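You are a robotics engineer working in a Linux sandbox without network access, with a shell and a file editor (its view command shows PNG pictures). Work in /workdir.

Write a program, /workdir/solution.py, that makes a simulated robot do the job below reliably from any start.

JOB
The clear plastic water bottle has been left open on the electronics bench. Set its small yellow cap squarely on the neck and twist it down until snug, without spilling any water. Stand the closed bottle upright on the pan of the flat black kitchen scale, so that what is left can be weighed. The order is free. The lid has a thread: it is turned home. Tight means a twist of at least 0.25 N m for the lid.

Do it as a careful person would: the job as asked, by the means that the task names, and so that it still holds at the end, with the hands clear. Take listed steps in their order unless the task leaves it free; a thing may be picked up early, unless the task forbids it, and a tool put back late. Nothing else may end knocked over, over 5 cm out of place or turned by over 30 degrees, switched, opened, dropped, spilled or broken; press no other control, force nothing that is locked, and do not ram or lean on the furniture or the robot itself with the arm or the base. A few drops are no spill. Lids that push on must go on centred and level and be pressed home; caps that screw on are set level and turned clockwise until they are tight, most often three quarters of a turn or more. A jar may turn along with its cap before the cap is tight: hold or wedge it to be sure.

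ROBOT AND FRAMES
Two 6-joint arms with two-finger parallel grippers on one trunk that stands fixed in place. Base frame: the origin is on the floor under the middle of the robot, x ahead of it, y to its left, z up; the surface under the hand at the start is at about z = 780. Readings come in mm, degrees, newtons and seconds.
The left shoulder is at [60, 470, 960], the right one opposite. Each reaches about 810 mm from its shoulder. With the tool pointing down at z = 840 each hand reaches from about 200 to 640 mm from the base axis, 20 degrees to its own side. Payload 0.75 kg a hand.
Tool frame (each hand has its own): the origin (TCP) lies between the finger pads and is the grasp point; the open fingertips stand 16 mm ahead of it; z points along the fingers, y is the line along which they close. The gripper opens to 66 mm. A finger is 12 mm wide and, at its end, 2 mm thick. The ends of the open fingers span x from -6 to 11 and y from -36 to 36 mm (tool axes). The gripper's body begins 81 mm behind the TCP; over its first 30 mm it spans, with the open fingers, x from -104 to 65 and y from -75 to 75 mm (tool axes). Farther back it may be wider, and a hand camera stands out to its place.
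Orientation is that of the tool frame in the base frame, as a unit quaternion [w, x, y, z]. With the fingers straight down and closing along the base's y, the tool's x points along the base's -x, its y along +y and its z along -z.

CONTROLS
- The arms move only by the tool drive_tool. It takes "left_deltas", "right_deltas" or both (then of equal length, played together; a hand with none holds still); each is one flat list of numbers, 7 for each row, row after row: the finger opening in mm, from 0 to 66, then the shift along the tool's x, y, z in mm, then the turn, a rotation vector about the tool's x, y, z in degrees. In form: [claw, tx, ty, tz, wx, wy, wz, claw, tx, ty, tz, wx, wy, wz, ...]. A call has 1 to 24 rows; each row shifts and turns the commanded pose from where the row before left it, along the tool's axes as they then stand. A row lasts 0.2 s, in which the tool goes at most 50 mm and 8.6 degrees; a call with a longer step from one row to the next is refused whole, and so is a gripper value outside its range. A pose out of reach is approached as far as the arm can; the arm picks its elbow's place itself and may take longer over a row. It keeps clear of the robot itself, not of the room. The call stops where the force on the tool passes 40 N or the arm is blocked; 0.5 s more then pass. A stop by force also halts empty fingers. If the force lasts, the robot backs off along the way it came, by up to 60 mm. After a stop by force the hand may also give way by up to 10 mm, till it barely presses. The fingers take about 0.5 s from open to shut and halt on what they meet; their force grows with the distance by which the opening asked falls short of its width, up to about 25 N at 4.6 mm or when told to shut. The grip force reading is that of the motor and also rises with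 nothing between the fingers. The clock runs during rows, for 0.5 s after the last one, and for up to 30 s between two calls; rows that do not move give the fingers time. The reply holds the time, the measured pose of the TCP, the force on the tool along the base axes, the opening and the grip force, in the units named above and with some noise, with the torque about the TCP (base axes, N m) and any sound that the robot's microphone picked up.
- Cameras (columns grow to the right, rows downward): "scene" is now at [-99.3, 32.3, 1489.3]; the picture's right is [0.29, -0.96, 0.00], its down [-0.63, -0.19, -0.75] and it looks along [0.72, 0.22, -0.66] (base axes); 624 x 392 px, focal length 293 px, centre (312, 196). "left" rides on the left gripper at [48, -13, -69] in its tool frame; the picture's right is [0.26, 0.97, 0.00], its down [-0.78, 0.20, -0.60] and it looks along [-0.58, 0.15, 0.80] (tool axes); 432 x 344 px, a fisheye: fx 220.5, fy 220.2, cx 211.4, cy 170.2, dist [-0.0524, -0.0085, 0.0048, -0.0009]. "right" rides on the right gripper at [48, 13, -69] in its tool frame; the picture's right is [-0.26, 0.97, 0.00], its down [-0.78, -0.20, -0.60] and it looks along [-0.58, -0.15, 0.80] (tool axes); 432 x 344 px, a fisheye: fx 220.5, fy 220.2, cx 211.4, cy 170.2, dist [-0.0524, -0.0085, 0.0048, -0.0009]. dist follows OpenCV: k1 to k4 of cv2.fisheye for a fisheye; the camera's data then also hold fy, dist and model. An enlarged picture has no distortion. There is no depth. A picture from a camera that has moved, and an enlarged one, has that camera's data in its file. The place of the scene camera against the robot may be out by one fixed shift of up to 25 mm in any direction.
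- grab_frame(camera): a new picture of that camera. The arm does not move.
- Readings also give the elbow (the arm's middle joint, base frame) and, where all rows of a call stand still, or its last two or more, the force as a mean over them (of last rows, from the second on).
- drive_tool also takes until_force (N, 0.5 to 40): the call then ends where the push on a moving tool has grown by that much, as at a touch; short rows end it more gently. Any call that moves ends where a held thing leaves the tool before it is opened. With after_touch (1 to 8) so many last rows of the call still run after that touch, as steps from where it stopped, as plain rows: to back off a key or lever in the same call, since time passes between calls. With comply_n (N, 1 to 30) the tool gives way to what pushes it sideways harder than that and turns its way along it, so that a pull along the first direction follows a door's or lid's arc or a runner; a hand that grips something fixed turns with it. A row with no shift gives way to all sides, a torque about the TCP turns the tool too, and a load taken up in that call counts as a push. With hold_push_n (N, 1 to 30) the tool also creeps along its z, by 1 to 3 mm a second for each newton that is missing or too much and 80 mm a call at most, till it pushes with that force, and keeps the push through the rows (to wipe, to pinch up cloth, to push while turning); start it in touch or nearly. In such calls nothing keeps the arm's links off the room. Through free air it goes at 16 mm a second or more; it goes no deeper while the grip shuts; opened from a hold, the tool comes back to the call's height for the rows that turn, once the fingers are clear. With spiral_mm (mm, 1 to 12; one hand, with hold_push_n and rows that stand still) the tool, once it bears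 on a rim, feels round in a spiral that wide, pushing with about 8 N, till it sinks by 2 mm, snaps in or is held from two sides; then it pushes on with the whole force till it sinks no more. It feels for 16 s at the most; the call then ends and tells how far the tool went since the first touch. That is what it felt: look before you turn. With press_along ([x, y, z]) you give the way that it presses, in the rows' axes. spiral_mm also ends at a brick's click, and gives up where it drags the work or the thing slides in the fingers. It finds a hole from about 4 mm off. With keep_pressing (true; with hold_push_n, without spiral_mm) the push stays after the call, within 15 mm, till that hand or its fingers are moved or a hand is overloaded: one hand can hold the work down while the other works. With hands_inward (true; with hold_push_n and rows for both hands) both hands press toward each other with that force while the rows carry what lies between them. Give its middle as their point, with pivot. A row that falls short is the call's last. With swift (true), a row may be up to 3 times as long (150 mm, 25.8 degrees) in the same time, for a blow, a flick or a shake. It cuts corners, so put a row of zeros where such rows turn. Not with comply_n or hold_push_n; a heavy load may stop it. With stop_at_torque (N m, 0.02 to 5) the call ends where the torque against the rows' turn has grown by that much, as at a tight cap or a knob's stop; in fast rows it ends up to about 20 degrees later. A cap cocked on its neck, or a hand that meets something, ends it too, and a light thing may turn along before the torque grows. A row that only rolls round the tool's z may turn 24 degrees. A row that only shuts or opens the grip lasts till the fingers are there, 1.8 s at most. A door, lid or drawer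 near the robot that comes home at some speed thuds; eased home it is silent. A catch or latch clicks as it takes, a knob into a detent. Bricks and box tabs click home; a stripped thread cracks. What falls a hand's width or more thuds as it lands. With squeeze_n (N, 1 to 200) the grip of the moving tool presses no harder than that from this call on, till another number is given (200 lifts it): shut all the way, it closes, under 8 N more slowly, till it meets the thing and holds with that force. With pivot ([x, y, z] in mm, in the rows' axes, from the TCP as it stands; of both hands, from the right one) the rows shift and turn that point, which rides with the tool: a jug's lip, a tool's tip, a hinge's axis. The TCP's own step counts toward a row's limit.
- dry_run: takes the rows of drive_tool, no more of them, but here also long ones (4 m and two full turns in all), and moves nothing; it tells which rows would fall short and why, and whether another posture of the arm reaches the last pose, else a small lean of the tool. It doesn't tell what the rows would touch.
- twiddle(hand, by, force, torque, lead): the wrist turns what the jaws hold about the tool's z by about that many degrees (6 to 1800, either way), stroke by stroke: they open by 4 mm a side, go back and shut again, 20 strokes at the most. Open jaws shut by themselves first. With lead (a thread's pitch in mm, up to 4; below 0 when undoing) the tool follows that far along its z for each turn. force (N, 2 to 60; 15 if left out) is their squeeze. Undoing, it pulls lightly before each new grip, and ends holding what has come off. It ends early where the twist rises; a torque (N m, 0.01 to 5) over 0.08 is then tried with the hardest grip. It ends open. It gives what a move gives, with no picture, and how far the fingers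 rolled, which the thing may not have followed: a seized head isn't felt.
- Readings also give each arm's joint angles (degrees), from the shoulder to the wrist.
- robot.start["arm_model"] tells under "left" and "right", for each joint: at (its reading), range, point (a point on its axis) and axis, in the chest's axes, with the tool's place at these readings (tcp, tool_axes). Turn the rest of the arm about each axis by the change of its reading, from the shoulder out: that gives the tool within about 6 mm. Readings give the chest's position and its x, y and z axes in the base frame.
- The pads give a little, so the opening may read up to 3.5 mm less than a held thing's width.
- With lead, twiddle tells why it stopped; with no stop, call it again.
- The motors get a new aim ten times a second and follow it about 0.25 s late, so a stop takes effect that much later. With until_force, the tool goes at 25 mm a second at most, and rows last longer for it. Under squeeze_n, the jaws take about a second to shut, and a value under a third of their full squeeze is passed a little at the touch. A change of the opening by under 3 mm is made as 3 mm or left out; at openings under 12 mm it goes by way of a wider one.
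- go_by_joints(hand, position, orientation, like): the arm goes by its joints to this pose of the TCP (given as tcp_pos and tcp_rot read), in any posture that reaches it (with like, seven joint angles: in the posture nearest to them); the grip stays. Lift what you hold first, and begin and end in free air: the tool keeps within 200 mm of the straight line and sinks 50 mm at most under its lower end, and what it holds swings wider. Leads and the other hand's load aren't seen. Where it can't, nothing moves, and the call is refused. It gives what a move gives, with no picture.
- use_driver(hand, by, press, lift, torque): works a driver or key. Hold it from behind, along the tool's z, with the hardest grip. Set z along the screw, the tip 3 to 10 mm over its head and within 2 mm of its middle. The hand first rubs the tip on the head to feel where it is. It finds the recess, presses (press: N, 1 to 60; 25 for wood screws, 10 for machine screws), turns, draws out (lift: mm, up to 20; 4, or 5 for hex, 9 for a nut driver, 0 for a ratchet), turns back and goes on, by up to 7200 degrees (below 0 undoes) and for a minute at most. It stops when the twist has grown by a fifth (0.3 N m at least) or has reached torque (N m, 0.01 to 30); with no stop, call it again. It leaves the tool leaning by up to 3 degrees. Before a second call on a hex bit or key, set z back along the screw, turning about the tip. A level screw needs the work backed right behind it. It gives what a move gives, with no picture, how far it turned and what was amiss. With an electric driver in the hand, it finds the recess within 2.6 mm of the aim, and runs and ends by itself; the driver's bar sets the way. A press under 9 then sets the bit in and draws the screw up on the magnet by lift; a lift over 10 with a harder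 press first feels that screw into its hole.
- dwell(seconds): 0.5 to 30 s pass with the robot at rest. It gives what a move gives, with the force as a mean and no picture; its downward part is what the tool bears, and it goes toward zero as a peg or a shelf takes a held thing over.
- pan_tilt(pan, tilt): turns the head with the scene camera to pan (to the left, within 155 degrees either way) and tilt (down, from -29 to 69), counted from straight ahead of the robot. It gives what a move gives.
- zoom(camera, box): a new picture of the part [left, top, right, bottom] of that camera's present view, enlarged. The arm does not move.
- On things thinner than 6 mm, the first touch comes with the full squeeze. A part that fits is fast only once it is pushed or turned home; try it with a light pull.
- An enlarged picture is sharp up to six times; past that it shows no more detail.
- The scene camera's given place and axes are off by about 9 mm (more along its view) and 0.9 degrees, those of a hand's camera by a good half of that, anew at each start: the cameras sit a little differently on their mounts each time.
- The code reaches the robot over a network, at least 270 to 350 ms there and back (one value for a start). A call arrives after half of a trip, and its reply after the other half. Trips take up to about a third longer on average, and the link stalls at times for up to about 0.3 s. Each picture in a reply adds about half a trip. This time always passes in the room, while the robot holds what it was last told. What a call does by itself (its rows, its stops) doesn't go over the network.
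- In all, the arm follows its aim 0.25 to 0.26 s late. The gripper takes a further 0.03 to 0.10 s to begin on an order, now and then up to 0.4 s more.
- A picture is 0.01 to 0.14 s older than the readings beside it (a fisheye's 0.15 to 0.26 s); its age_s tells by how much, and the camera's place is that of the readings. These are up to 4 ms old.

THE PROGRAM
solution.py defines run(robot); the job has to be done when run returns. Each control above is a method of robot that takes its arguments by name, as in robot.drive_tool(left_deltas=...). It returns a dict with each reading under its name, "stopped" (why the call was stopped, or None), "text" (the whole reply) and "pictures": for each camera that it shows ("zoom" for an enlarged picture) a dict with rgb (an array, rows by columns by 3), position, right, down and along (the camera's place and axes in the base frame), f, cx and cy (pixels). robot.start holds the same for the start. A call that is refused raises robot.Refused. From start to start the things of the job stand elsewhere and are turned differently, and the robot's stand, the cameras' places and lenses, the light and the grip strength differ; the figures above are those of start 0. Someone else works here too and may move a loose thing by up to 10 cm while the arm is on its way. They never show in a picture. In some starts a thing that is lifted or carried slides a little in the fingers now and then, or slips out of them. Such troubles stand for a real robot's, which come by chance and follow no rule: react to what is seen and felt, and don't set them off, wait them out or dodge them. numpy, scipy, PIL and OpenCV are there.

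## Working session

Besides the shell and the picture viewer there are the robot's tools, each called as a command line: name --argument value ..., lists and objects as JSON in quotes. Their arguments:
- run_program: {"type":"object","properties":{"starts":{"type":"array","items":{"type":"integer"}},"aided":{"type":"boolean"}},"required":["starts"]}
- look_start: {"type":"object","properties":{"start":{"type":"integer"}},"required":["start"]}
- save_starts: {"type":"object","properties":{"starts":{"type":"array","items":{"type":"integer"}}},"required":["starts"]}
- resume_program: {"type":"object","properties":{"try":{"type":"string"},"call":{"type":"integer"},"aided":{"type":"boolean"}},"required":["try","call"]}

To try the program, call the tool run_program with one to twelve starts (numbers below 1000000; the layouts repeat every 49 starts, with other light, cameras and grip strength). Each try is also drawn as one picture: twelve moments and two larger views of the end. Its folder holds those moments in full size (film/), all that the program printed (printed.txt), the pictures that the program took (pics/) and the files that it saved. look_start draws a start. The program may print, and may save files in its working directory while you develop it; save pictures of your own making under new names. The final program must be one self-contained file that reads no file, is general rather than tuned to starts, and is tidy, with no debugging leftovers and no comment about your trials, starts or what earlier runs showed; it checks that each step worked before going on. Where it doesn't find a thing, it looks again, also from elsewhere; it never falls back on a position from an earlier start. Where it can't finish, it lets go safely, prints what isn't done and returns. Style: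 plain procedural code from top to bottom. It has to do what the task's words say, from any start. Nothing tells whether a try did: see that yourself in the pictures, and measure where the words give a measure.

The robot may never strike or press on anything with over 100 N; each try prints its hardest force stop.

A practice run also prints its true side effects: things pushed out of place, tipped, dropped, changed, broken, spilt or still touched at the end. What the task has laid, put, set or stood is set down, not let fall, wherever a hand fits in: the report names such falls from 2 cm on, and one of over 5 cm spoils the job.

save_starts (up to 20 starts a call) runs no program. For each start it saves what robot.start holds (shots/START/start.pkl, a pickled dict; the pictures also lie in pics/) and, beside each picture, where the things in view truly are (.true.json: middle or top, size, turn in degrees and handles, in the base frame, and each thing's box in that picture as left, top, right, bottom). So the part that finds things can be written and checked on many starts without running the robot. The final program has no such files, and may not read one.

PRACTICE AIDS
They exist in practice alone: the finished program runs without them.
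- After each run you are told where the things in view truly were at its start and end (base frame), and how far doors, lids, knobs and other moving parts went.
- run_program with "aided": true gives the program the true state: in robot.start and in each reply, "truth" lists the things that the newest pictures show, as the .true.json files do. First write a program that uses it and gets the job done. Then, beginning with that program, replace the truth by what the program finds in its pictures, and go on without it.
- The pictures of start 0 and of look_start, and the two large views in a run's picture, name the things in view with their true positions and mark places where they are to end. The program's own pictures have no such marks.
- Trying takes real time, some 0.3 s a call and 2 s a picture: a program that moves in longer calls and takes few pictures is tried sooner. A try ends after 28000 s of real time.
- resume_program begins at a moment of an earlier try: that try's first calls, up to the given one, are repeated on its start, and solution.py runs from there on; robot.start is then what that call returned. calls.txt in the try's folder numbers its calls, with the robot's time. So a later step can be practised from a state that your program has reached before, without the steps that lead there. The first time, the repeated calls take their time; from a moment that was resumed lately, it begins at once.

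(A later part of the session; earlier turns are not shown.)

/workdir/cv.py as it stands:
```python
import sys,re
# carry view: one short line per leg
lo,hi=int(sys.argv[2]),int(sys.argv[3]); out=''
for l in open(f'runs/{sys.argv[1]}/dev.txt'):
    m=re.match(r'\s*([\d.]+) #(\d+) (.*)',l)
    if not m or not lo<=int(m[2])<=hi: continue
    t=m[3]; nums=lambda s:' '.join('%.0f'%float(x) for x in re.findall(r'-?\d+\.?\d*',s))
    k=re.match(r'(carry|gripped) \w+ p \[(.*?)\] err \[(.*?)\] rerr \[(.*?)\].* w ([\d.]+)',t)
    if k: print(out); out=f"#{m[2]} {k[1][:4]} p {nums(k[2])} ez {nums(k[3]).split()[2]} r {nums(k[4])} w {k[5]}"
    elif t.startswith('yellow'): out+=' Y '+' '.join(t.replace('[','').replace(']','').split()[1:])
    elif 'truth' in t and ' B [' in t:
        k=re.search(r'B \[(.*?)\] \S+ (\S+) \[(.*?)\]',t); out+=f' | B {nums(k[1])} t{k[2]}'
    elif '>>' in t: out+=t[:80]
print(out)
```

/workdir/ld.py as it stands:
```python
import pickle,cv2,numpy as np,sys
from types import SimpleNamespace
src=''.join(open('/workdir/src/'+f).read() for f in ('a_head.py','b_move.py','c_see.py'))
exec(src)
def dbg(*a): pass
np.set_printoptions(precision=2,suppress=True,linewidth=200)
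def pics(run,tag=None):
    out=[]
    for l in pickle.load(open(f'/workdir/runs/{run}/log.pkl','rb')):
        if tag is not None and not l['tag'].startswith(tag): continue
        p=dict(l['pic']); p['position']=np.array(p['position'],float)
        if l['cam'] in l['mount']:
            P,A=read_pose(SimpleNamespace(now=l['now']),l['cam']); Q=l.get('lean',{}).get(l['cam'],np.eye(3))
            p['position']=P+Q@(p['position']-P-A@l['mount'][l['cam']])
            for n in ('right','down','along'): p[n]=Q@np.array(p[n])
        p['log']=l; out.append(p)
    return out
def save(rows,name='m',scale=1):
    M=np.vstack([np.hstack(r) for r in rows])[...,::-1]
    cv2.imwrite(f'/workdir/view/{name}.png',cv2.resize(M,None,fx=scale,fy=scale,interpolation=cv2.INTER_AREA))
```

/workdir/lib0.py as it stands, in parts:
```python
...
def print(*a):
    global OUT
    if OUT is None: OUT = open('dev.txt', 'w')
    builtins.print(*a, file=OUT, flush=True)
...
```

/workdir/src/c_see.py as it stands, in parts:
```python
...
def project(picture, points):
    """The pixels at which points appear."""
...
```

```bash
cd /workdir && sed 's/^ *[0-9.]* //' runs/029_start3/dev.txt | sed 's/  */ /g; s/\.0,/,/g' | cut -c1-400
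```

```text
#322 >> dry_run ['every row is in reach']
#323 >> dry_run ['every row is in reach']
#324 start q7 0.0 lag -0.2 Tz 0.03 F [-1.5, -3.1, 1.9] p [ 342.3 -128.7 999.7] w 48.4 36.1 L -80.0 993.0 B 7.0 0
#326 free q7 19.7 lag -0.4 Tz -0.01 F [-2.5, -4.3, -0.9] p [ 342.2 -128.4 999.5] w 48.4 36.1 L -80.0 993.0 B 7.0 0
#328 free q7 39.8 lag -0.3 Tz -0.03 F [-3.7, -4.4, -0.1] p [ 342.1 -128. 999.4] w 48.4 36.1 L -80.0 993.0 B 7.0 0
#330 back q7 0.4 lag 0.3 Tz 0.03 F [0.7, -0.2, 3.0] p [ 342.3 -128. 999.2] w 48.4 36.1 L -80.0 993.0 B 7.0 0
#333 grip q7 -0.1 lag -0.1 Tz 0.05 F [0.3, 0.5, 3.9] p [ 342.4 -127.8 998.6] w 30.2 36.1 L -80.0 993.0 B 7.0 0
#335 turn q7 25.7 lag -0.5 Tz -0.11 F [-1.9, -4.2, 0.8] p [ 343.5 -128.4 998.3] w 30.2 36.1 L -106.0 993.0 B 7.0 0
#337 turn q7 51.7 lag -0.1 Tz -0.07 F [-3.7, -7.3, 0.2] p [ 344.4 -129.5 998.3] w 30.2 36.0 L -133.0 993.0 B 7.0 0
#339 turn q7 77.8 lag -0.1 Tz -0.13 F [5.8, 2.8, 8.3] p [ 344.5 -130.4 998. ] w 30.2 36.0 L -159.0 992.0 B 7.0 0
#341 turn q7 103.6 lag -0.3 Tz -0.06 F [5.2, 1.1, 8.0] p [ 344.5 -130.7 997.8] w 30.2 35.9 L 175.0 992.0 B 7.0 1
#344 open q7 0.5 lag 0.5 Tz 0.05 F [-5.4, -7.4, -3.3] p [ 342.4 -127.5 997.6] w 48.1 35.9 L 175.0 992.0 B 7.0 0
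#347 grip q7 0.0 lag -0.1 Tz 0.05 F [-2.4, -3.2, 1.3] p [ 342.9 -127.8 997.7] w 30.2 35.9 L 175.0 992.0 B 7.0 0
#349 turn q7 26.0 lag -0.1 Tz -0.05 F [-1.2, -3.6, -0.4] p [ 343.5 -128.1 997.5] w 30.2 35.9 L 149.0 992.0 B 7.0 0
#351 turn q7 51.8 lag -0.1 Tz -0.08 F [-0.8, -3.3, 0.2] p [ 343.8 -129. 997.4] w 30.2 35.9 L 123.0 992.0 B 7.0 0
#353 turn q7 77.9 lag 0.0 Tz -0.06 F [3, 2.1, 4.1] p [ 344. -129.5 997.2] w 30.2 35.9 L 97.0 991.0 B 7.0 1
#355 turn q7 103.7 lag -0.3 Tz -0.09 F [0.4, -2, 1.8] p [ 343.9 -129.7 996.8] w 30.2 35.9 L 71.0 991.0 B 7.0 1
#358 open q7 0.1 lag 0.1 Tz 0.02 F [-0.3, 0.5, 1.8] p [ 342.5 -127.8 997. ] w 48.1 35.9 L 71.0 991.0 B 7.0 0
#361 grip q7 -0.1 lag -0.2 Tz 0.03 F [-0.7, -0.9, 0.6] p [ 343.1 -127.6 997.2] w 30.2 35.9 L 71.0 991.0 B 7.0 0
#363 turn q7 12.9 lag -0.1 Tz -0.09 F [-0.9, -1.6, 0.7] p [ 343.3 -127.9 997.1] w 30.2 35.9 L 58.0 991.0 B 7.0 0
#365 turn q7 25.9 lag -0.1 Tz -0.06 F [-5.1, -7.6, 0.5] p [ 343.4 -128.3 996.8] w 30.2 35.9 L 45.0 991.0 B 7.0 0
#367 turn q7 38.9 lag -0.1 Tz -0.06 F [-5.9, -10.8, -1.1] p [ 343.4 -128.7 996.7] w 30.2 35.9 L 32.0 991.0 B 7.0 0
#369 turn q7 51.1 lag -1.0 Tz -0.13 F [1.8, -0.6, 1.9] p [ 343.6 -128.8 996.8] w 30.2 35.8 L 20.0 990.0 B 7.0 0
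#371 turn q7 63.3 lag -1.7 Tz -0.37 F [-2.4, -5.1, 0.4] p [ 343.6 -129. 996.7] w 30.2 35.8 L 8.0 990.0 B 7.0 1
#373 turn q7 75.9 lag -2.1 Tz -0.50 F [-2.7, -4.7, -0.2] p [ 343.7 -129.2 996.7] w 30.2 35.9 L -1.0 990.0 B 5.0 1
#375 turn q7 89.4 lag -1.5 Tz -0.46 F [-1.9, -6.5, -0.3] p [ 343.8 -129.3 996.8] w 30.6 35.9 L -8.0 990.0 B 4.0 1
#377 turn q7 102.9 lag -1.2 Tz -0.24 F [1.1, -0.1, 1.5] p [ 342.9 -128.7 996.6] w 30.2 35.9 L -8.0 990.0 B 4.0 1
#380 open q7 0.4 lag 0.3 Tz 0.02 F [-3, -3.4, -3.8] p [ 342.5 -127. 997.1] w 48.2 35.8 L -8.0 990.0 B 4.0 1
#383 grip q7 0.2 lag 0.1 Tz 0.01 F [-2.3, -2.8, -0.8] p [ 342.7 -126.5 997.1] w 30.2 35.8 L -8.0 990.0 B 4.0 0
#385 turn q7 25.2 lag -1.2 Tz -0.24 F [-2.6, -6.2, 0.3] p [ 343.4 -127.3 996.8] w 30.3 35.8 L -9.0 990.0 B 3.0 0
#387 turn q7 50.6 lag -1.1 Tz -0.41 F [3.6, -2.6, -0.2] p [ 347.9 -131.1 997. ] w 29.8 35.8 L -9.0 990.0 B 3.0 1
#389 turn q7 76.9 lag -0.1 Tz -0.24 F [1.1, -13.5, -0.1] p [ 354.3 -138.3 997.2] w 24.4 35.5 L -8.0 990.0 B 4.0 1
#391 turn q7 103.5 lag 1.1 Tz -0.19 F [13.2, -4.6, 10.8] p [ 358.3 -143.8 998.5] w 11.8 34.6 L -2.0 991.0 B 10.0 2
#394 open q7 0.2 lag 0.1 Tz 0.06 F [5.7, 6, 4.8] p [ 342.2 -127.4 997.9] w 47.7 34.5 L -2.0 991.0 B 10.0 2
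```

```bash
cd /workdir && python3 - <<'EOF'
exec(open('/workdir/ld.py').read())
import pickle
rows=[]
for s in (1,2,5,9,11,14,17,22):
    L=pickle.load(open(f'runs/016_start{s}/log.pkl','rb'))
    if s==1: print([(l.get('tag'),l['cam'],l['box']) for l in L])
    l=[l for l in L if l.get('tag')=='wide'][0]; p=dict(l['pic']); p['position']=np.array(p['position'])
    x,y=np.meshgrid(np.arange(950,350,-2.),np.arange(300,-450,-2.),indexing='ij')
    px=project(p,np.dstack([x,y,0*x+798])).astype(np.float32)
    rows.append(cv2.remap(p['rgb'],px[...,0],px[...,1],cv2.INTER_LINEAR))
save([rows[:4],rows[4:]])
EOF
```

```text
[('', 'scene', None), ('wide', 'scene', [167, 106, 456, 288]), ('ring', 'scene', [287, 161, 391, 226]), ('cap', 'scene', [292, 185, 396, 251]), ('scale', 'scene', [294, 131, 408, 202]), ('tips', 'left', [120, 80, 320, 200])]
```

View /workdir/view/m.png

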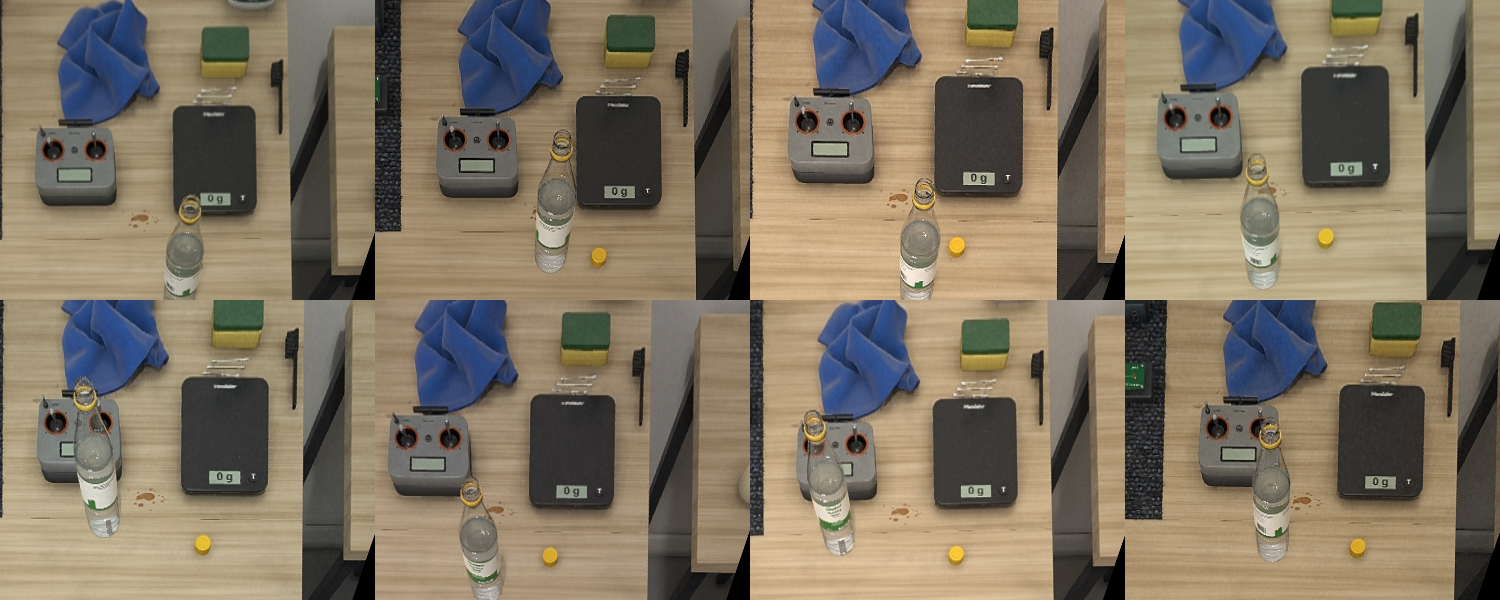

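```bash
cd /workdir && python3 - <<'EOF'
import pickle,numpy as np
for run in ('020_start2','021_start2','019_start2'):
    L=pickle.load(open(f'runs/{run}/log.pkl','rb')); out=[]; last=None
    for l in L:
        if not 25<l['now']['right_width']<34: continue
        lid=[t for t in l['truth'] or [] if t['name']=='lid']
        if lid:
            k=(round(l['now']['right_tcp_pos'][2]), round(l['now']['right_tcp_pos'][2]-lid[0]['centre'][2]), l['now']['right_width'])
            if k!=last: out.append((l['call'],round(l['now']['clock']),*k))
            last=k
    print(run,out[:12])
EOF
grep -E " (up|wait) right|truth" runs/021_start2/dev.txt | grep -A1 -E " (up|wait) right" | sed 's/err.* w /w /; s/ q .*//' | cut -c1-150; python3 cv.py 021_start2 0 190 | awk '{print $1,$2,$6,$14,$17,$22}' | tr '\n' ';' | cut -c1-1500
```

```text
020_start2 [(107, 134, 798, 10, 30.7), (112, 141, 1069, 11, 30.4), (114, 143, 1071, 13, 30.4), (116, 145, 1072, 13, 30.4), (118, 147, 1073, 14, 30.4), (120, 149, 1073, 13, 30.4), (122, 152, 1074, 13, 30.4), (126, 157, 1075, 13, 30.4), (144, 183, 1077, 13, 30.4), (155, 199, 1078, 13, 30.4), (174, 224, 1079, 13, 30.4), (198, 254, 1080, 14, 30.4)]
021_start2 [(98, 124, 798, 11, 30.7), (103, 131, 1093, 15, 30.4), (105, 134, 1094, 15, 30.4), (109, 138, 1095, 15, 30.4), (123, 157, 1098, 16, 30.4), (126, 160, 1098, 15, 30.4), (141, 179, 1098, 16, 30.4), (143, 182, 1099, 15, 30.4), (177, 225, 1100, 14, 30.4), (180, 228, 1100, 15, 30.4), (188, 246, 1073, 15, 30.4), (190, 249, 1041, 15, 30.4)]
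019_start2 [(118, 140, 797, 10, 30.7), (145, 172, 1075, 10, 30.7), (204, 240, 1078, 10, 30.7), (218, 263, 1086, 10, 30.7), (222, 268, 1063, 14, 30.4), (224, 270, 1043, 14, 30.4)]
 127.2 #99 up right p [ 444.4 -153.2  832.9] w 30.7
 127.2 #100       truth  B [382.0, 139.0, 887.0] 25.0 1 [780.0, 994.0]  L [444.0, -157.0, 822.0] -92.0 3
 131.4 #101 wait right p [ 332.  -360.1 1093. ] w 30.4
 131.4 #102       truth  B [382.0, 139.0, 887.0] 25.0 0 [780.0, 994.0]  L [332.0, -367.0, 1078.0] -110.0 4
| B t0 B 886 -53;#20 grip 981 23.1 451 ;#25 carr 981 23.1 1.0 887;#27 carr 981 23.1 1.0 887;#29 carr 981 22.9 1.0 887;#31 carr 988 22.9 1.0 894;#33 carr 1000 22.6 1.0 904;#35 carr 1011 22.6 1.0 914;#37 carr 1006 22.1 0.74 907;#39 carr 1004 22.1 0.74 905;#41 carr 1005 22.1 0.74 906;#43 carr 1005 22.1 0.75 906;#45 carr 1005 22.1 0.75 906;#47 carr 1004 22.1 0.75 905;#49 carr 1004 22.1 0.75 905;#74 grip 980 23.1 382 B;#96 grip 798 30.7 382 B;#104 carr 980 23.1 1.0 887;#106 carr 983 22.9 1.0 890;#108 carr 1001 22.1 0.0 887;#129 grip 980 23.4 384 ;#132 carr 980 23.1 1.0 887;#134 carr 984 23.1 1.0 891;#136 carr 994 23.1 1.0 901;#138 carr 1000 23.1 1.0 907;#140 carr 1018 23.1 1.0 925;#142 carr 1004 22.6 1.0 909;#144 carr 1001 22.6 1.0 905;#146 carr 1000 22.6 1.0 905;#148 carr 999 22.6 1.0 904;#150 carr 1000 22.6 1.0 904;#152 carr 1000 22.6 0.99 905;#154 carr 998 22.6 0.99 904;#156 carr 1000 22.6 0.99 905;#158 carr 1000 22.6 0.99 905;#184 grip 956 37.7 336 B;
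```

```bash
cd /workdir && ls && wc -l src/*.py && cat src/a_head.py src/b_move.py
```

```text
__pycache__
an1.py
an10.py
an2.py
an3.py
an4.py
an5.py
an6.py
an7.py
an8.py
an9.py
cv.py
dv.py
e1.py
e10.py
e11.py
e12.py
e13.py
e14.py
e15.py
e16.py
e17.py
e18.py
e2.py
e3.py
e4.py
e5.py
e6.py
e7.py
e8.py
e9.py
ed.py
kin.py
ld.py
lib0.py
mk.sh
mont.py
pics
plot.py
runs
shots
solution.py
src
start0
view
vis0.py
   89 src/a_head.py
   88 src/b_move.py
  292 src/c_see.py
  206 src/d_job.py
   55 src/dev.py
  107 src/e_seat.py
  837 total
"""Screw the yellow cap onto the open water bottle and stand the bottle on the kitchen scale.

The left hand holds the bottle by its shoulder, the right hand screws the cap on from above and then
carries the closed bottle to the scale. Units are mm, degrees, N and N m; places are in the base frame.
"""
from types import SimpleNamespace

import cv2
import numpy as np
from scipy.optimize import least_squares
from scipy.spatial.transform import Rotation

UP = np.array([0.0, 0.0, 1.0])
SHOULDER = {"left": np.array([60.0, 470.0, 960.0]), "right": np.array([60.0, -470.0, 960.0])}
WRIST_TO_TCP = 200.0
FINGER_X = 2.5
CAP_X = 1.5
TABLE = 780.0

CAP_RADIUS = 15.35
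CAP_HEIGHT = 13.0
CAP_PROFILE = [(CAP_RADIUS, 0.3), (CAP_RADIUS, 11.3), (14.9, 12.5), (13.8, CAP_HEIGHT)]
RING_RADIUS = 15.25
RING_HEIGHT = 197.0
RIM_ABOVE_RING = 12.2
MOUTH_RADIUS = 11.1
CAP_ABOVE_FOOT = 204.5
SCALE_SIZE = (220.0, 170.0)
SCALE_HEIGHT = 18.0
PAN_BEHIND_MIDDLE = 18.0

WORK_SPOT = np.array([340.0, -125.0, TABLE])
NECK_GRIP = 3.0
SHOULDER_GRIP = 28.0
CARRY_HEIGHT = 21.0
BOTTLE_STATIONS = [(110, 15), (70, 0), (35, -5)]
SEAT_OFFSETS = [(0, 0), (0, 0), (-0.9, 0), (0.9, 0), (0, -0.9), (0, 0.9), (0, 0),
                (-1.1, -1.1), (1.1, 1.1), (-1.1, 1.1), (1.1, -1.1), (-1.8, 0), (1.8, 0)]
HEAD_POSES = [(0, 47), (18, 50), (-18, 50), (0, 58)]
PARK = {"left": np.array([350.0, 360.0, 1100.0]), "right": np.array([330.0, -360.0, 1100.0])}


class GiveUp(Exception):
    """The job cannot be finished."""


# ---------------------------------------------------------------- geometry

def unit(vector):
    return vector / np.linalg.norm(vector, axis=-1, keepdims=True)


def flat(vector):
    """The horizontal part of a vector."""
    return np.array([vector[0], vector[1], 0.0])


def length(vector):
    return float(np.linalg.norm(vector))


def rotation(degrees):
    return Rotation.from_rotvec(np.radians(degrees)).as_matrix()


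def turn_between(first, second):
    """The rotation vector, in base axes, that takes one orientation to the other."""
    return np.degrees(Rotation.from_matrix(second @ first.T).as_rotvec())


def outward(hand, place):
    """The level direction from a hand's shoulder to a place."""
    return unit(flat(place - SHOULDER[hand]))


def facing(hand, place, pitch):
    """Tool axes in line with the arm, with the fingers pitched down by so many degrees."""
    ahead = outward(hand, place)
    across = np.cross(UP, ahead)
    along = rotation(pitch * across) @ ahead
    return np.column_stack([np.cross(across, along), across, along])


def circle(centre, axis, radius, count=120):
    first = unit(np.cross(axis, [1.0, 0.0, 0.0]))
    angles = np.linspace(0, 2 * np.pi, count, endpoint=False)[:, None]
    return centre + radius * (np.cos(angles) * first + np.sin(angles) * np.cross(axis, first))


# ---------------------------------------------------------------- motion

def read_pose(bot, hand):
    """The place and axes of a tool as the motors give them."""
    w, x, y, z = bot.now[hand + "_tcp_rot"]
    return np.array(bot.now[hand + "_tcp_pos"], float), Rotation.from_quat([x, y, z, w]).as_matrix()


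def pose(bot, hand):
    """The place and axes of a tool, corrected for the lean that its camera has shown."""
    place, axes = read_pose(bot, hand)
    return place, bot.lean[hand] @ axes


def drive(bot, hand, steps, **options):
    """Play (shift, turn) steps given in base axes. Returns whether all of them ran."""
    for first in range(0, len(steps), 24):
        place, axes = bot.aim[hand]
        rows = []
        for shift, turn in steps[first:first + 24]:
            rows += [bot.jaw[hand], *(shift @ axes), *(turn @ axes)]
            place, axes = place + shift, rotation(turn) @ axes
        bot.now = bot.robot.drive_tool(**{hand + "_deltas": [float(x) for x in rows]}, **options)
        if bot.now["stopped"] or "commanded pose is now" in bot.now["text"]:
            bot.aim[hand] = read_pose(bot, hand)
            return False
        bot.aim[hand] = place, axes
    return True


def shift_by(bot, hand, shift, turn=np.zeros(3), step=25.0, **options):
    """Shift and turn the commanded pose evenly, by at most `step` mm a row."""
    count = int(np.ceil(max(length(shift) / step, length(turn) / min(6.0, step / 3), 1)))
    return drive(bot, hand, [(shift / count, turn / count)] * count + [(np.zeros(3), np.zeros(3))], **options)


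def move(bot, hand, place, axes, step=25.0):
    """Command a pose; joint friction leaves the tool up to about a centimetre from it."""
    aim_place, aim_axes = bot.aim[hand]
    return shift_by(bot, hand, place - aim_place, turn_between(aim_axes, axes), step)


def nudge(bot, hand, shift):
    """Make a small shift with base, elbow and wrist alone, since the shoulder sticks by far the most."""
    place, axes = pose(bot, hand)
    across = np.cross(UP, outward(hand, place))
    hinges = np.array([UP, across, across])
    levers = place - np.array([SHOULDER[hand], bot.now[hand + "_elbow"], place - WRIST_TO_TCP * axes[:, 2]])
    angles = np.linalg.solve(np.cross(hinges, levers).T, shift)
    return shift_by(bot, hand, shift, np.degrees(angles @ hinges), step=4.0)


def reach(bot, hand, place, axes, within=1.0, step=15.0):
    """Bring the measured tool to a pose by repeated corrections. Returns whether it got there."""
    for _ in range(7):
        now_place, now_axes = pose(bot, hand)
        miss = place - now_place
        if length(miss) < within:
            return True
        if length(miss) < 6:
            nudge(bot, hand, 0.8 * miss)
        elif not shift_by(bot, hand, miss, turn_between(now_axes, axes), step):
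            return False
    return length(place - pose(bot, hand)[0]) < within + 2


def park_level(bot, hand):
    """Go to the parking place and swing the fingers level there, with the camera under the hand."""
    place = PARK[hand]
    move(bot, hand, place, facing(hand, place, 90), step=45)
    axes = facing(hand, place, 0)
    x, y, z, w = (float(part) for part in Rotation.from_matrix(axes).as_quat())
    bot.now = bot.robot.go_by_joints(hand=hand, position=place.tolist(), orientation=[w, x, y, z],
                                     like=[20, -20, 0, 150, 0, -40, 0])
    bot.aim[hand] = place, axes


def set_jaws(bot, hand, opening, squeeze=200, rows=4):
    """Open or shut the fingers and return the width that they came to."""
    bot.jaw[hand] = opening
    drive(bot, hand, [(np.zeros(3), np.zeros(3))] * rows, squeeze_n=squeeze)
    return bot.now[hand + "_width"]


def wait(bot, seconds=0.5):
    bot.now = bot.robot.dwell(seconds=seconds)
```

```bash
cd /workdir && cat src/c_see.py
```

```text
# ---------------------------------------------------------------- cameras

def camera_axes(picture):
    return np.array([picture["right"], picture["down"], picture["along"]])


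def fisheye_gain(picture, angle):
    return 1 + sum(k * angle ** (2 * i + 2) for i, k in enumerate(picture["dist"]))


def project(picture, points):
    """The pixels at which points appear."""
    local = (points - picture["position"]) @ camera_axes(picture).T
    if picture.get("model") == "fisheye":
        radius = np.linalg.norm(local[..., :2], axis=-1, keepdims=True) + 1e-9
        angle = np.arctan2(radius, local[..., 2:])
        plane = local[..., :2] / radius * angle * fisheye_gain(picture, angle)
    else:
        plane = local[..., :2] / local[..., 2:]
    return plane * [picture["f"], picture.get("fy", picture["f"])] + [picture["cx"], picture["cy"]]


def rays(picture, pixels):
    """The unit directions in which pixels look."""
    plane = (pixels - np.array([picture["cx"], picture["cy"]])) / [picture["f"], picture.get("fy", picture["f"])]
    radius = np.linalg.norm(plane, axis=-1, keepdims=True) + 1e-9
    angle = np.arctan(radius)
    if picture.get("model") == "fisheye":
        for _ in range(8):
            angle = radius / fisheye_gain(picture, angle)
    return np.concatenate([plane / radius * np.sin(angle), np.cos(angle)], -1) @ camera_axes(picture)


def at_height(picture, pixel, height):
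    """The point at a given height that a pixel shows."""
    ray = rays(picture, pixel)
    return picture["position"] + ray * (height - picture["position"][2]) / ray[2]


def sample(image, pixels):
    """Interpolated values of a one-channel image."""
    grid = pixels.reshape(-1, pixels.shape[-2], 2).astype(np.float32)
    values = cv2.remap(image, grid[..., 0], grid[..., 1], cv2.INTER_LINEAR, borderMode=cv2.BORDER_REPLICATE)
    return values.reshape(pixels.shape[:-1])


def look(bot, camera, box=None):
    """A new picture, enlarged if a box is given, with a hand camera's place corrected."""
    if box is None:
        picture = dict(bot.robot.grab_frame(camera=camera)["pictures"][camera])
    else:
        picture = dict(bot.robot.zoom(camera=camera, box=[int(x) for x in box])["pictures"]["zoom"])
    picture["position"] = np.array(picture["position"], float)
    if camera != "scene":
        place, axes = pose(bot, camera)
        lean = bot.lean[camera]
        picture["position"] = place + lean @ (picture["position"] - place) - axes @ bot.mount_error[camera]
        picture.update({name: lean @ picture[name] for name in ("right", "down", "along")})
    return picture


def present_view(bot, camera):
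    """The data of a camera's whole view as it stands now, without taking a picture."""
    if camera == "scene":
        return bot.view["scene"]
    place, axes = pose(bot, camera)
    view = dict(bot.view[camera])
    view["position"] = place + axes @ (view["position"] - bot.mount_error[camera])
    view.update({name: axes @ view[name] for name in ("right", "down", "along")})
    return view


def close_up(bot, camera, place, radius):
    """An enlarged picture of a ball of that radius round a place."""
    view = present_view(bot, camera)
    size = np.array(view["rgb"].shape[1::-1])
    half = view["f"] * radius / length(place - view["position"])
    half = np.clip(half, size.min() / 12, size.min() / 2) * (size / size.min() if camera == "scene" else 1)
    middle = np.clip(project(view, place), half, size - half)
    return look(bot, camera, [*(middle - half), *(middle + half)])


def calibrate_camera(bot, hand):
    """Find how a hand's camera sits on its mount by matching the edges of the open fingertips."""
    if bot.mount_quality[hand] > 0.85:
        return
    picture = look(bot, hand, [114, 70, 314, 210])
    place, axes = pose(bot, hand)
    points, tangents = [], []
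    for side in (-1, 1):
        corners = np.array([[-7.4, 0, 5], [-4.95, 0, 16], [4.95, 0, 16], [4.95, 1.7, 16], [5.4, 9.2, 7]])
        corners = (corners + [FINGER_X, bot.now[hand + "_width"] / 2, 0]) * [1, side, 1]
        for start, end, count in zip(corners, corners[1:], (10, 12, 0, 10)):
            points += [start + share * (end - start) for share in np.linspace(0.1, 0.9, count)]
            tangents += [side * (end - start)] * count
    points = place + np.array(points) @ axes.T
    normals = unit(project(picture, points + 0.01 * np.array(tangents) @ axes.T) - project(picture, points))
    normals = normals @ [[0, -1], [1, 0]]
    error = np.zeros(3)
    for span, count, blur in ((10, 27, 0.55), (1.2, 11, 0.25), (0.3, 9, 0.2)):
        ticks = np.linspace(-span, span, count)
        trials = error + np.stack(np.meshgrid(ticks, ticks, 1.8 * ticks), -1).reshape(-1, 3) @ camera_axes(picture)
        pixels = project(picture, points + trials[:, None])
        blur *= picture["f"] / 100
        grey = np.log(cv2.GaussianBlur(picture["rgb"].astype(np.float32).mean(2), (0, 0), 0.8 * blur) + 8)
        contrast = sample(grey, pixels + 1.3 * blur * normals) - sample(grey, pixels - 1.3 * blur * normals)
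        best = np.sqrt(contrast.clip(0)).mean(1).argmax()
        error = trials[best]
    quality = np.mean(contrast[best] > 0.15)
    if quality > bot.mount_quality[hand]:
        bot.mount_error[hand] = bot.mount_error[hand] + error @ axes
        bot.mount_quality[hand] = quality
    dbg("calib", hand, error @ axes, quality)


# ---------------------------------------------------------------- yellow things

def yellowness(picture):
    """How pure the yellow of each pixel is (0 to 1), and how much yellow light it holds."""
    red, green, blue = cv2.split(cv2.GaussianBlur(picture["rgb"].astype(np.float32), (0, 0), 0.8))
    return (np.minimum(red, green) - blue) / (green + blue + 20), green - 1.2 * blue


def yellow_patches(picture, least_area, hidden=None):
    """The pixels of each patch that has the warm yellow of cap and ring, largest first."""
    rgb = picture["rgb"].astype(float)
    mask = (yellowness(picture)[0] > 0.26).astype(np.uint8)
    if hidden is not None:
        cv2.fillConvexPoly(mask, cv2.convexHull(project(picture, hidden).astype(np.int32)), 0)
    count, labels, stats, _ = cv2.connectedComponentsWithStats(mask)
    patches = []
    for label in range(1, count):
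        if stats[label, cv2.CC_STAT_AREA] >= least_area:
            red, green, _ = rgb[labels == label].mean(0)
            if 0.6 < green / red < 0.93:
                patches.append(np.argwhere(labels == label)[:, ::-1].astype(float))
    return sorted(patches, key=len, reverse=True)


def cap_outline(picture, base, axis):
    """Points of the cap's silhouette, and the outward direction at each in the picture."""
    points = np.vstack([circle(base + height * axis, axis, radius) for radius, height in CAP_PROFILE])
    pixels = project(picture, points)
    normals = circle(np.zeros(3), UP, 1.0, 90)[:, :2]
    return points[(pixels @ normals.T).argmax(0)], normals


def ring_outline(picture, centre, axis):
    """Points of the ring that do not lie behind the neck, and the outward direction at each."""
    points = circle(centre, axis, RING_RADIUS)
    pixels = project(picture, points)
    normals = unit(np.roll(pixels, -1, 0) - np.roll(pixels, 1, 0)) @ [[0, 1], [-1, 0]]
    toward = unit(np.cross(axis, np.cross(picture["position"] - centre, axis)))
    seen = (points - centre) @ toward > -0.45 * RING_RADIUS
    return points[seen], normals[seen]


def fit_yellow(picture, outline, centre, axis, free, spans=(2.5, 1.2, 0.6, 0.4)):
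    """Fit the cap's edge or the ring's line to a picture.

    The first `free` of x, y, z and the two tilts are fitted, searching `spans` mm to either side.
    Returns the centre, the axis and the share of the outline that lies where it should.
    """
    purity, light = yellowness(picture)
    share = 0.0
    for span in spans:
        points, normals = outline(picture, centre, axis)
        pixels = project(picture, points)
        scale = picture["f"] / ((centre - picture["position"]) @ picture["along"])
        offsets = np.linspace(-span, span, 41) * scale

        def across(image, further):
            return sample(image, pixels[:, None] + (offsets + further)[:, None] * normals[:, None])

        if outline is cap_outline:
            strength = across(light, -1.2) - across(light, 1.2)
            inside, outside = across(purity, -2 - 0.4 * scale), across(purity, 2 + 0.3 * scale)
        else:
            side = 1 + 1.1 * scale
            strength = across(light, -side / 3) + across(light, side / 3) - across(light, -side) - across(light, side)
            inside, outside = across(purity, 0), np.maximum(across(purity, -side - 1), across(purity, side + 1))
        strength = strength * ((inside > 0.27) & (outside < 0.65 * inside))
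        best = strength.argmax(1)
        good = (strength.max(1) > 4) & (best > 0) & (best < 40)
        if good.sum() < 12:
            return centre, axis, 0.0

        def moved(change):
            change = np.append(change, np.zeros(5 - free))
            return centre + change[:3], rotation(np.append(change[3:], 0))

        def misses(change):
            middle, tilt = moved(change)
            shifted = project(picture, middle + (points - centre) @ tilt.T) - pixels
            return ((shifted * normals).sum(1) - offsets[best])[good] / scale

        fit = least_squares(misses, np.zeros(free), loss="cauchy", f_scale=span / 3, x_scale=1.0)
        centre, tilt = moved(fit.x)
        axis = tilt @ axis
        share = np.sum(np.abs(fit.fun) < 0.15 + 0.7 / scale) / len(points)
    return centre, axis, share


def ball_round(picture, patch, radius):
    """The middle of a ball of that radius that just covers a patch."""
    directions = rays(picture, cv2.convexHull(patch.astype(np.float32))[:, 0])
    middle = unit(directions.mean(0))
    first = unit(np.cross(middle, picture["down"]))
    basis = np.array([first, np.cross(middle, first)])
    plane = directions @ basis.T / (directions @ middle)[:, None]
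    offset, spread = cv2.minEnclosingCircle((1000 * plane).astype(np.float32))
    return picture["position"] + unit(1000 * middle + offset @ basis) * radius * np.hypot(1, 1000 / spread)


def pick_out(picture, outline, hidden=None):
    """The place of the cap's base or of the ring's middle in a close picture, or None."""
    for patch in yellow_patches(picture, 60, hidden)[:4]:
        if outline is cap_outline:
            guess = ball_round(picture, patch, 16.6) - UP * CAP_HEIGHT / 2
        else:
            guess = ball_round(picture, patch, 16.0)
        centre, _, share = fit_yellow(picture, outline, guess, UP, 3, (4, 2, 1, 0.6, 0.4))
        dbg("pick_out", outline.__name__, len(patch), guess, centre, share)
        if share > 0.62:
            return centre
    return None


def bottle_axis(picture, ring):
    """The bottle's axis, from where its dark rim lies within the ring in a picture taken down the neck."""
    grey = np.log(cv2.GaussianBlur(picture["rgb"].astype(np.float32).mean(2), (0, 0), 0.8) + 8)
    spokes = circle(np.zeros(3), UP, 1.0, 90)
    mouth, radius = ring + RIM_ABOVE_RING * UP, MOUTH_RADIUS
    for span in (1.4, 0.25):
        ticks = np.linspace(-span, span, 19)
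        x, y, wider = (part.ravel() for part in np.meshgrid(ticks, ticks, ticks[::2] / 2))
        middles = mouth + np.column_stack([x, y, 0 * x])
        inner, outer = (sample(grey, project(picture, middles[:, None] + spokes * (radius + wider + side)[:, None, None]))
                        for side in (-0.25, 0.25))
        score = np.clip(inner - outer, -0.5, 0.5).mean(1)
        mouth, radius = middles[score.argmax()], radius + wider[score.argmax()]
    dbg("axis", (mouth - ring)[:2], radius, score.max())
    return unit(mouth - ring) if score.max() > 0.2 else UP


def neck_from_side(picture, near, within):
    """The middle of the yellow band nearest to a place, judged from the angle that its width takes up."""
    found = []
    for patch in yellow_patches(picture, 25):
        directions = rays(picture, patch)
        ahead = unit(flat(directions.mean(0)))
        bearings = np.arctan2(directions @ np.cross(UP, ahead), directions @ ahead)
        middle = (bearings.max() + bearings.min()) / 2
        distance = 15.7 / np.sin((np.ptp(bearings) + 1 / picture["f"]) / 2)
        aside = distance * np.sin(bearings - middle)
        to_wall = distance * np.cos(bearings - middle) - np.sqrt((15.7 ** 2 - aside ** 2).clip(0))
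        rise = np.median(to_wall * directions[:, 2] / np.hypot(directions[:, 0], directions[:, 1]))
        centre = picture["position"] + distance * rotation(np.degrees(middle) * UP) @ ahead + rise * UP
        dbg("band", len(patch), centre)
        if length(centre - near) < within and abs(centre[2] - near[2]) < 50:
            found.append(centre)
    return found[0] if found else None


# ---------------------------------------------------------------- searching the bench

def turn_head(bot, pan, tilt=47):
    if bot.head != (pan, tilt):
        bot.now = bot.robot.pan_tilt(pan=pan, tilt=tilt)
        bot.head = (pan, tilt)
        bot.view["scene"] = look(bot, "scene")


def middle_of_scene(bot):
    height, width = bot.view["scene"]["rgb"].shape[:2]
    return look(bot, "scene", [width / 4, height / 4, 3 * width / 4, 3 * height / 4])


def search_bench(bot, outline, height):
    """Look over the bench with the head for the cap or the ring at about that height; None if not seen."""
    for pan, tilt in HEAD_POSES:
        turn_head(bot, pan, tilt)
        picture = middle_of_scene(bot)
        for patch in yellow_patches(picture, 15):
            if abs(ball_round(picture, patch, 16.0)[2] - height) < 130:
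                guess = at_height(picture, patch.mean(0), height)
                centre = pick_out(close_up(bot, "scene", guess, 40), outline)
                if centre is not None and abs(centre[2] - height) < 70:
                    return flat(centre) + height * UP
    return None
```

```bash
cd /workdir && cat src/d_job.py
```

```text
# ---------------------------------------------------------------- the bottle

def start_up(robot):
    """Note where the hands are and how their cameras sit."""
    bot = SimpleNamespace(robot=robot, now=robot.start, head=None, capped=False, aim={}, jaw={}, view={},
                          lean={}, mount_error={}, mount_quality={})
    for hand in SHOULDER:
        place, axes = bot.aim[hand] = read_pose(bot, hand)
        bot.jaw[hand], bot.lean[hand] = 66, np.eye(3)
        bot.mount_error[hand], bot.mount_quality[hand] = np.zeros(3), 0.5
        view = dict(robot.start["pictures"][hand])
        view["position"] = (view["position"] - place) @ axes
        view.update({name: view[name] @ axes for name in ("right", "down", "along")})
        bot.view[hand] = view
    return bot


def close_on_bottle(bot, hand, band, stations, below_ring):
    """Steer the level hand by its camera onto the bottle, by way of (back, rise) stations, and grip it.

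    `band` is where the yellow ring, or the cap on it, is thought to be. Returns whether the bottle is held.
    """
    band_above_ring = CAP_ABOVE_FOOT + CAP_HEIGHT / 2 - RING_HEIGHT if bot.capped else 0
    for _ in range(10):
        back, rise = stations[0]
        axes = facing(hand, band, 0)
        reach(bot, hand, band - back * axes[:, 2] + (rise - band_above_ring) * UP, axes, 3 if back < 80 else 9, 25)
        calibrate_camera(bot, hand)
        show(bot, hand, "station %d" % back)
        seen = neck_from_side(close_up(bot, hand, band, 28 + back / 4), band, 25 + back / 4)
        if seen is None:
            seen = neck_from_side(close_up(bot, hand, band, 130), band, 170)
        if seen is None:
            return False
        tr(bot); dbg("seen", seen, seen - band)
        stations = stations[1:] if length(flat(seen - band)) < 6 + back / 3 else BOTTLE_STATIONS
        band = bot.band = seen
        if not stations:
            break
    else:
        return False
    axes = facing(hand, band, 0)
    reach(bot, hand, band - (below_ring + band_above_ring) * UP - FINGER_X * axes[:, 0], axes, 1.5, 8)
    show(bot, hand, "at bottle")
    set_jaws(bot, hand, 0, squeeze=8, rows=8)
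    width = set_jaws(bot, hand, 0)
    show(bot, hand, "gripped"); tr(bot, True)
    return width > 18


def back_off(bot, hand, distance=110):
    """Open a level hand and draw it straight back from the bottle."""
    set_jaws(bot, hand, 66)
    place, axes = pose(bot, hand)
    shift_by(bot, hand, -distance * unit(flat(axes[:, 2])), step=12)


def grip_bottle(bot, hand, below_ring):
    """Find the bottle and take hold of it from the side, trying again if it has been moved or is missed."""
    for _ in range(4):
        if bot.capped:
            band = search_bench(bot, cap_outline, TABLE + CAP_ABOVE_FOOT)
        else:
            band = search_bench(bot, ring_outline, TABLE + RING_HEIGHT)
        dbg("bottle in scene", band); tr(bot)
        if band is not None:
            band += bot.capped * CAP_HEIGHT / 2 * UP
            room = length(flat(band - SHOULDER[hand])) - 305
            if close_on_bottle(bot, hand, band, [(min(190, room), 25)] + BOTTLE_STATIONS, below_ring):
                return
            back_off(bot, hand)
        move(bot, hand, PARK[hand], facing(hand, PARK[hand], 0))
    raise GiveUp("the bottle could not be found and gripped")


def open_gently(bot, hand):
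    """Open the fingers in stages, so that a leaning bottle rights itself between them."""
    width = bot.now[hand + "_width"]
    for opening in (width + 7, width + 16, 66):
        set_jaws(bot, hand, min(opening, 66))


def renew_grip(bot, hand, below_ring):
    """Let go of the standing bottle and take it anew."""
    open_gently(bot, hand)
    if not close_on_bottle(bot, hand, flat(pose(bot, hand)[0]) + bot.band[2] * UP, BOTTLE_STATIONS[1:], below_ring):
        back_off(bot, hand)
        move(bot, hand, PARK[hand], facing(hand, PARK[hand], 0))
        grip_bottle(bot, hand, below_ring)


def yellow_in_hand(bot, hand):
    """Which pixels show yellow in a close picture of what the fingers hold."""
    return (yellowness(close_up(bot, hand, pose(bot, hand)[0], 32))[0] > 0.26).astype(np.uint8)


def has_slid(bot, hand):
    """Whether the bottle's ring has left the place in the picture that it had when the lift began."""
    near_yellow = cv2.dilate(yellow_in_hand(bot, hand), np.ones((25, 25), np.uint8))
    dbg("yellow", np.sum(bot.grip_mark), np.sum(near_yellow & bot.grip_mark) / max(np.sum(bot.grip_mark), 1))
    return np.sum(near_yellow & bot.grip_mark) < 0.6 * np.sum(bot.grip_mark)


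def carry(bot, hand, target):
    """Take the held bottle to a place of the tool in short legs, upright. Returns False once it slides."""
    for _ in range(40):
        place, axes = pose(bot, hand)
        way = target - place
        if length(flat(way)) < 4 and abs(way[2]) < 5:
            break
        shift = flat(way) * min(1, 28 / max(length(flat(way)), 1)) + np.clip(way[2], -12, 12) * UP
        upright = facing(hand, place + shift, 0) @ bot.grip_tilt
        ran = shift_by(bot, hand, shift, 0.7 * turn_between(axes, upright), step=7)
        show(bot, hand, "carry")
        if not ran or bot.now[hand + "_width"] < 18:
            return False
        slid = has_slid(bot, hand)
        tr(bot)
        if slid:
            shift_by(bot, hand, -flat(shift) / 2, step=4)
            return False
    return True


def lift(bot, hand, rise):
    """Raise the bottle, which has just been gripped, straight up. Returns whether it came along."""
    place, axes = pose(bot, hand)
    bot.grip_mark = yellow_in_hand(bot, hand)
    bot.grip_tilt = facing(hand, place, 0).T @ axes
    return carry(bot, hand, place + rise * UP)


def set_down(bot, hand):
    """Lower the held bottle until it stands: the hand then stays put while its aim sinks below it."""
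    heights = []
    while bot.now[hand + "_width"] > 18 and len(heights) < 40:
        heights.append(pose(bot, hand)[0][2])
        if len(heights) > 2 and heights[-3] - heights[-1] < 1.5 and heights[-1] > bot.aim[hand][0][2] + 2:
            return
        if not shift_by(bot, hand, -4 * UP, step=2):
            return
        show(bot, hand, "lower")


def shift_bottle(bot, spot, below_ring):
    """Stand the open bottle on another spot with the left hand, which then holds it that far below the ring."""
    for _ in range(15):
        height = pose(bot, "left")[0][2] + CARRY_HEIGHT
        if lift(bot, "left", CARRY_HEIGHT):
            carry(bot, "left", flat(spot) + height * UP)
        set_down(bot, "left"); tr(bot, True)
        arrived = length(flat(pose(bot, "left")[0] - spot)) < 20
        renew_grip(bot, "left", below_ring if arrived else NECK_GRIP)
        if arrived and length(flat(pose(bot, "left")[0] - spot)) < 45:
            return
        if arrived:
            renew_grip(bot, "left", NECK_GRIP)
    raise GiveUp("the bottle kept sliding in the fingers")


# ---------------------------------------------------------------- the cap

def pick_cap(bot, base):
    """Steer the right hand down over the cap and grip it. Returns its base in tool axes, or None."""
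    set_jaws(bot, "right", 66, rows=1)
    ahead = outward("right", base)
    above = flat(base) - max(0, length(flat(base - SHOULDER["right"])) - 440) * ahead + 1060 * UP
    move(bot, "right", above, facing("right", base, 90), step=40)
    stations = [(160, 40), (75, 0), (42, 0)]
    for _ in range(8):
        rise, back = stations[0]
        axes = facing("right", base, 90)
        reach(bot, "right", base + rise * UP - back * ahead, axes, 2 if rise < 50 else 10, 25)
        show(bot, "right", "station %d" % rise)
        calibrate_camera(bot, "right")
        seen = pick_out(close_up(bot, "right", base, 20 + rise / 4), cap_outline)
        if seen is None:
            seen = pick_out(close_up(bot, "right", base, 130), cap_outline)
        if seen is None:
            return None
        tr(bot); dbg("seen", seen, seen - base)
        if length(seen - base) < 5 + rise / 3:
            stations.pop(0)
        else:
            stations = [(75, 0), (42, 0)]
        base = seen
        if not stations:
            break
    else:
        return None
    for rise in (26, 18):
        reach(bot, "right", base + rise * UP - CAP_X * axes[:, 0], axes, 1.0, 6)
        base = fit_yellow(close_up(bot, "right", base, 24), cap_outline, base, UP, 3)[0]
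        place, now_axes = pose(bot, "right")
        show(bot, "right", "low"); dbg("cap in tool", (base - place) @ now_axes)
    set_jaws(bot, "right", 0, squeeze=8, rows=8)
    width = set_jaws(bot, "right", 0)
    show(bot, "right", "gripped"); tr(bot, True)
    if not 27 < width < 34:
        return None
    place, axes = pose(bot, "right")
    base = fit_yellow(close_up(bot, "right", base, 24), cap_outline, base, UP, 3)[0]
    dbg("cap in tool", (base - place) @ axes)
    return (base - place) @ axes
```

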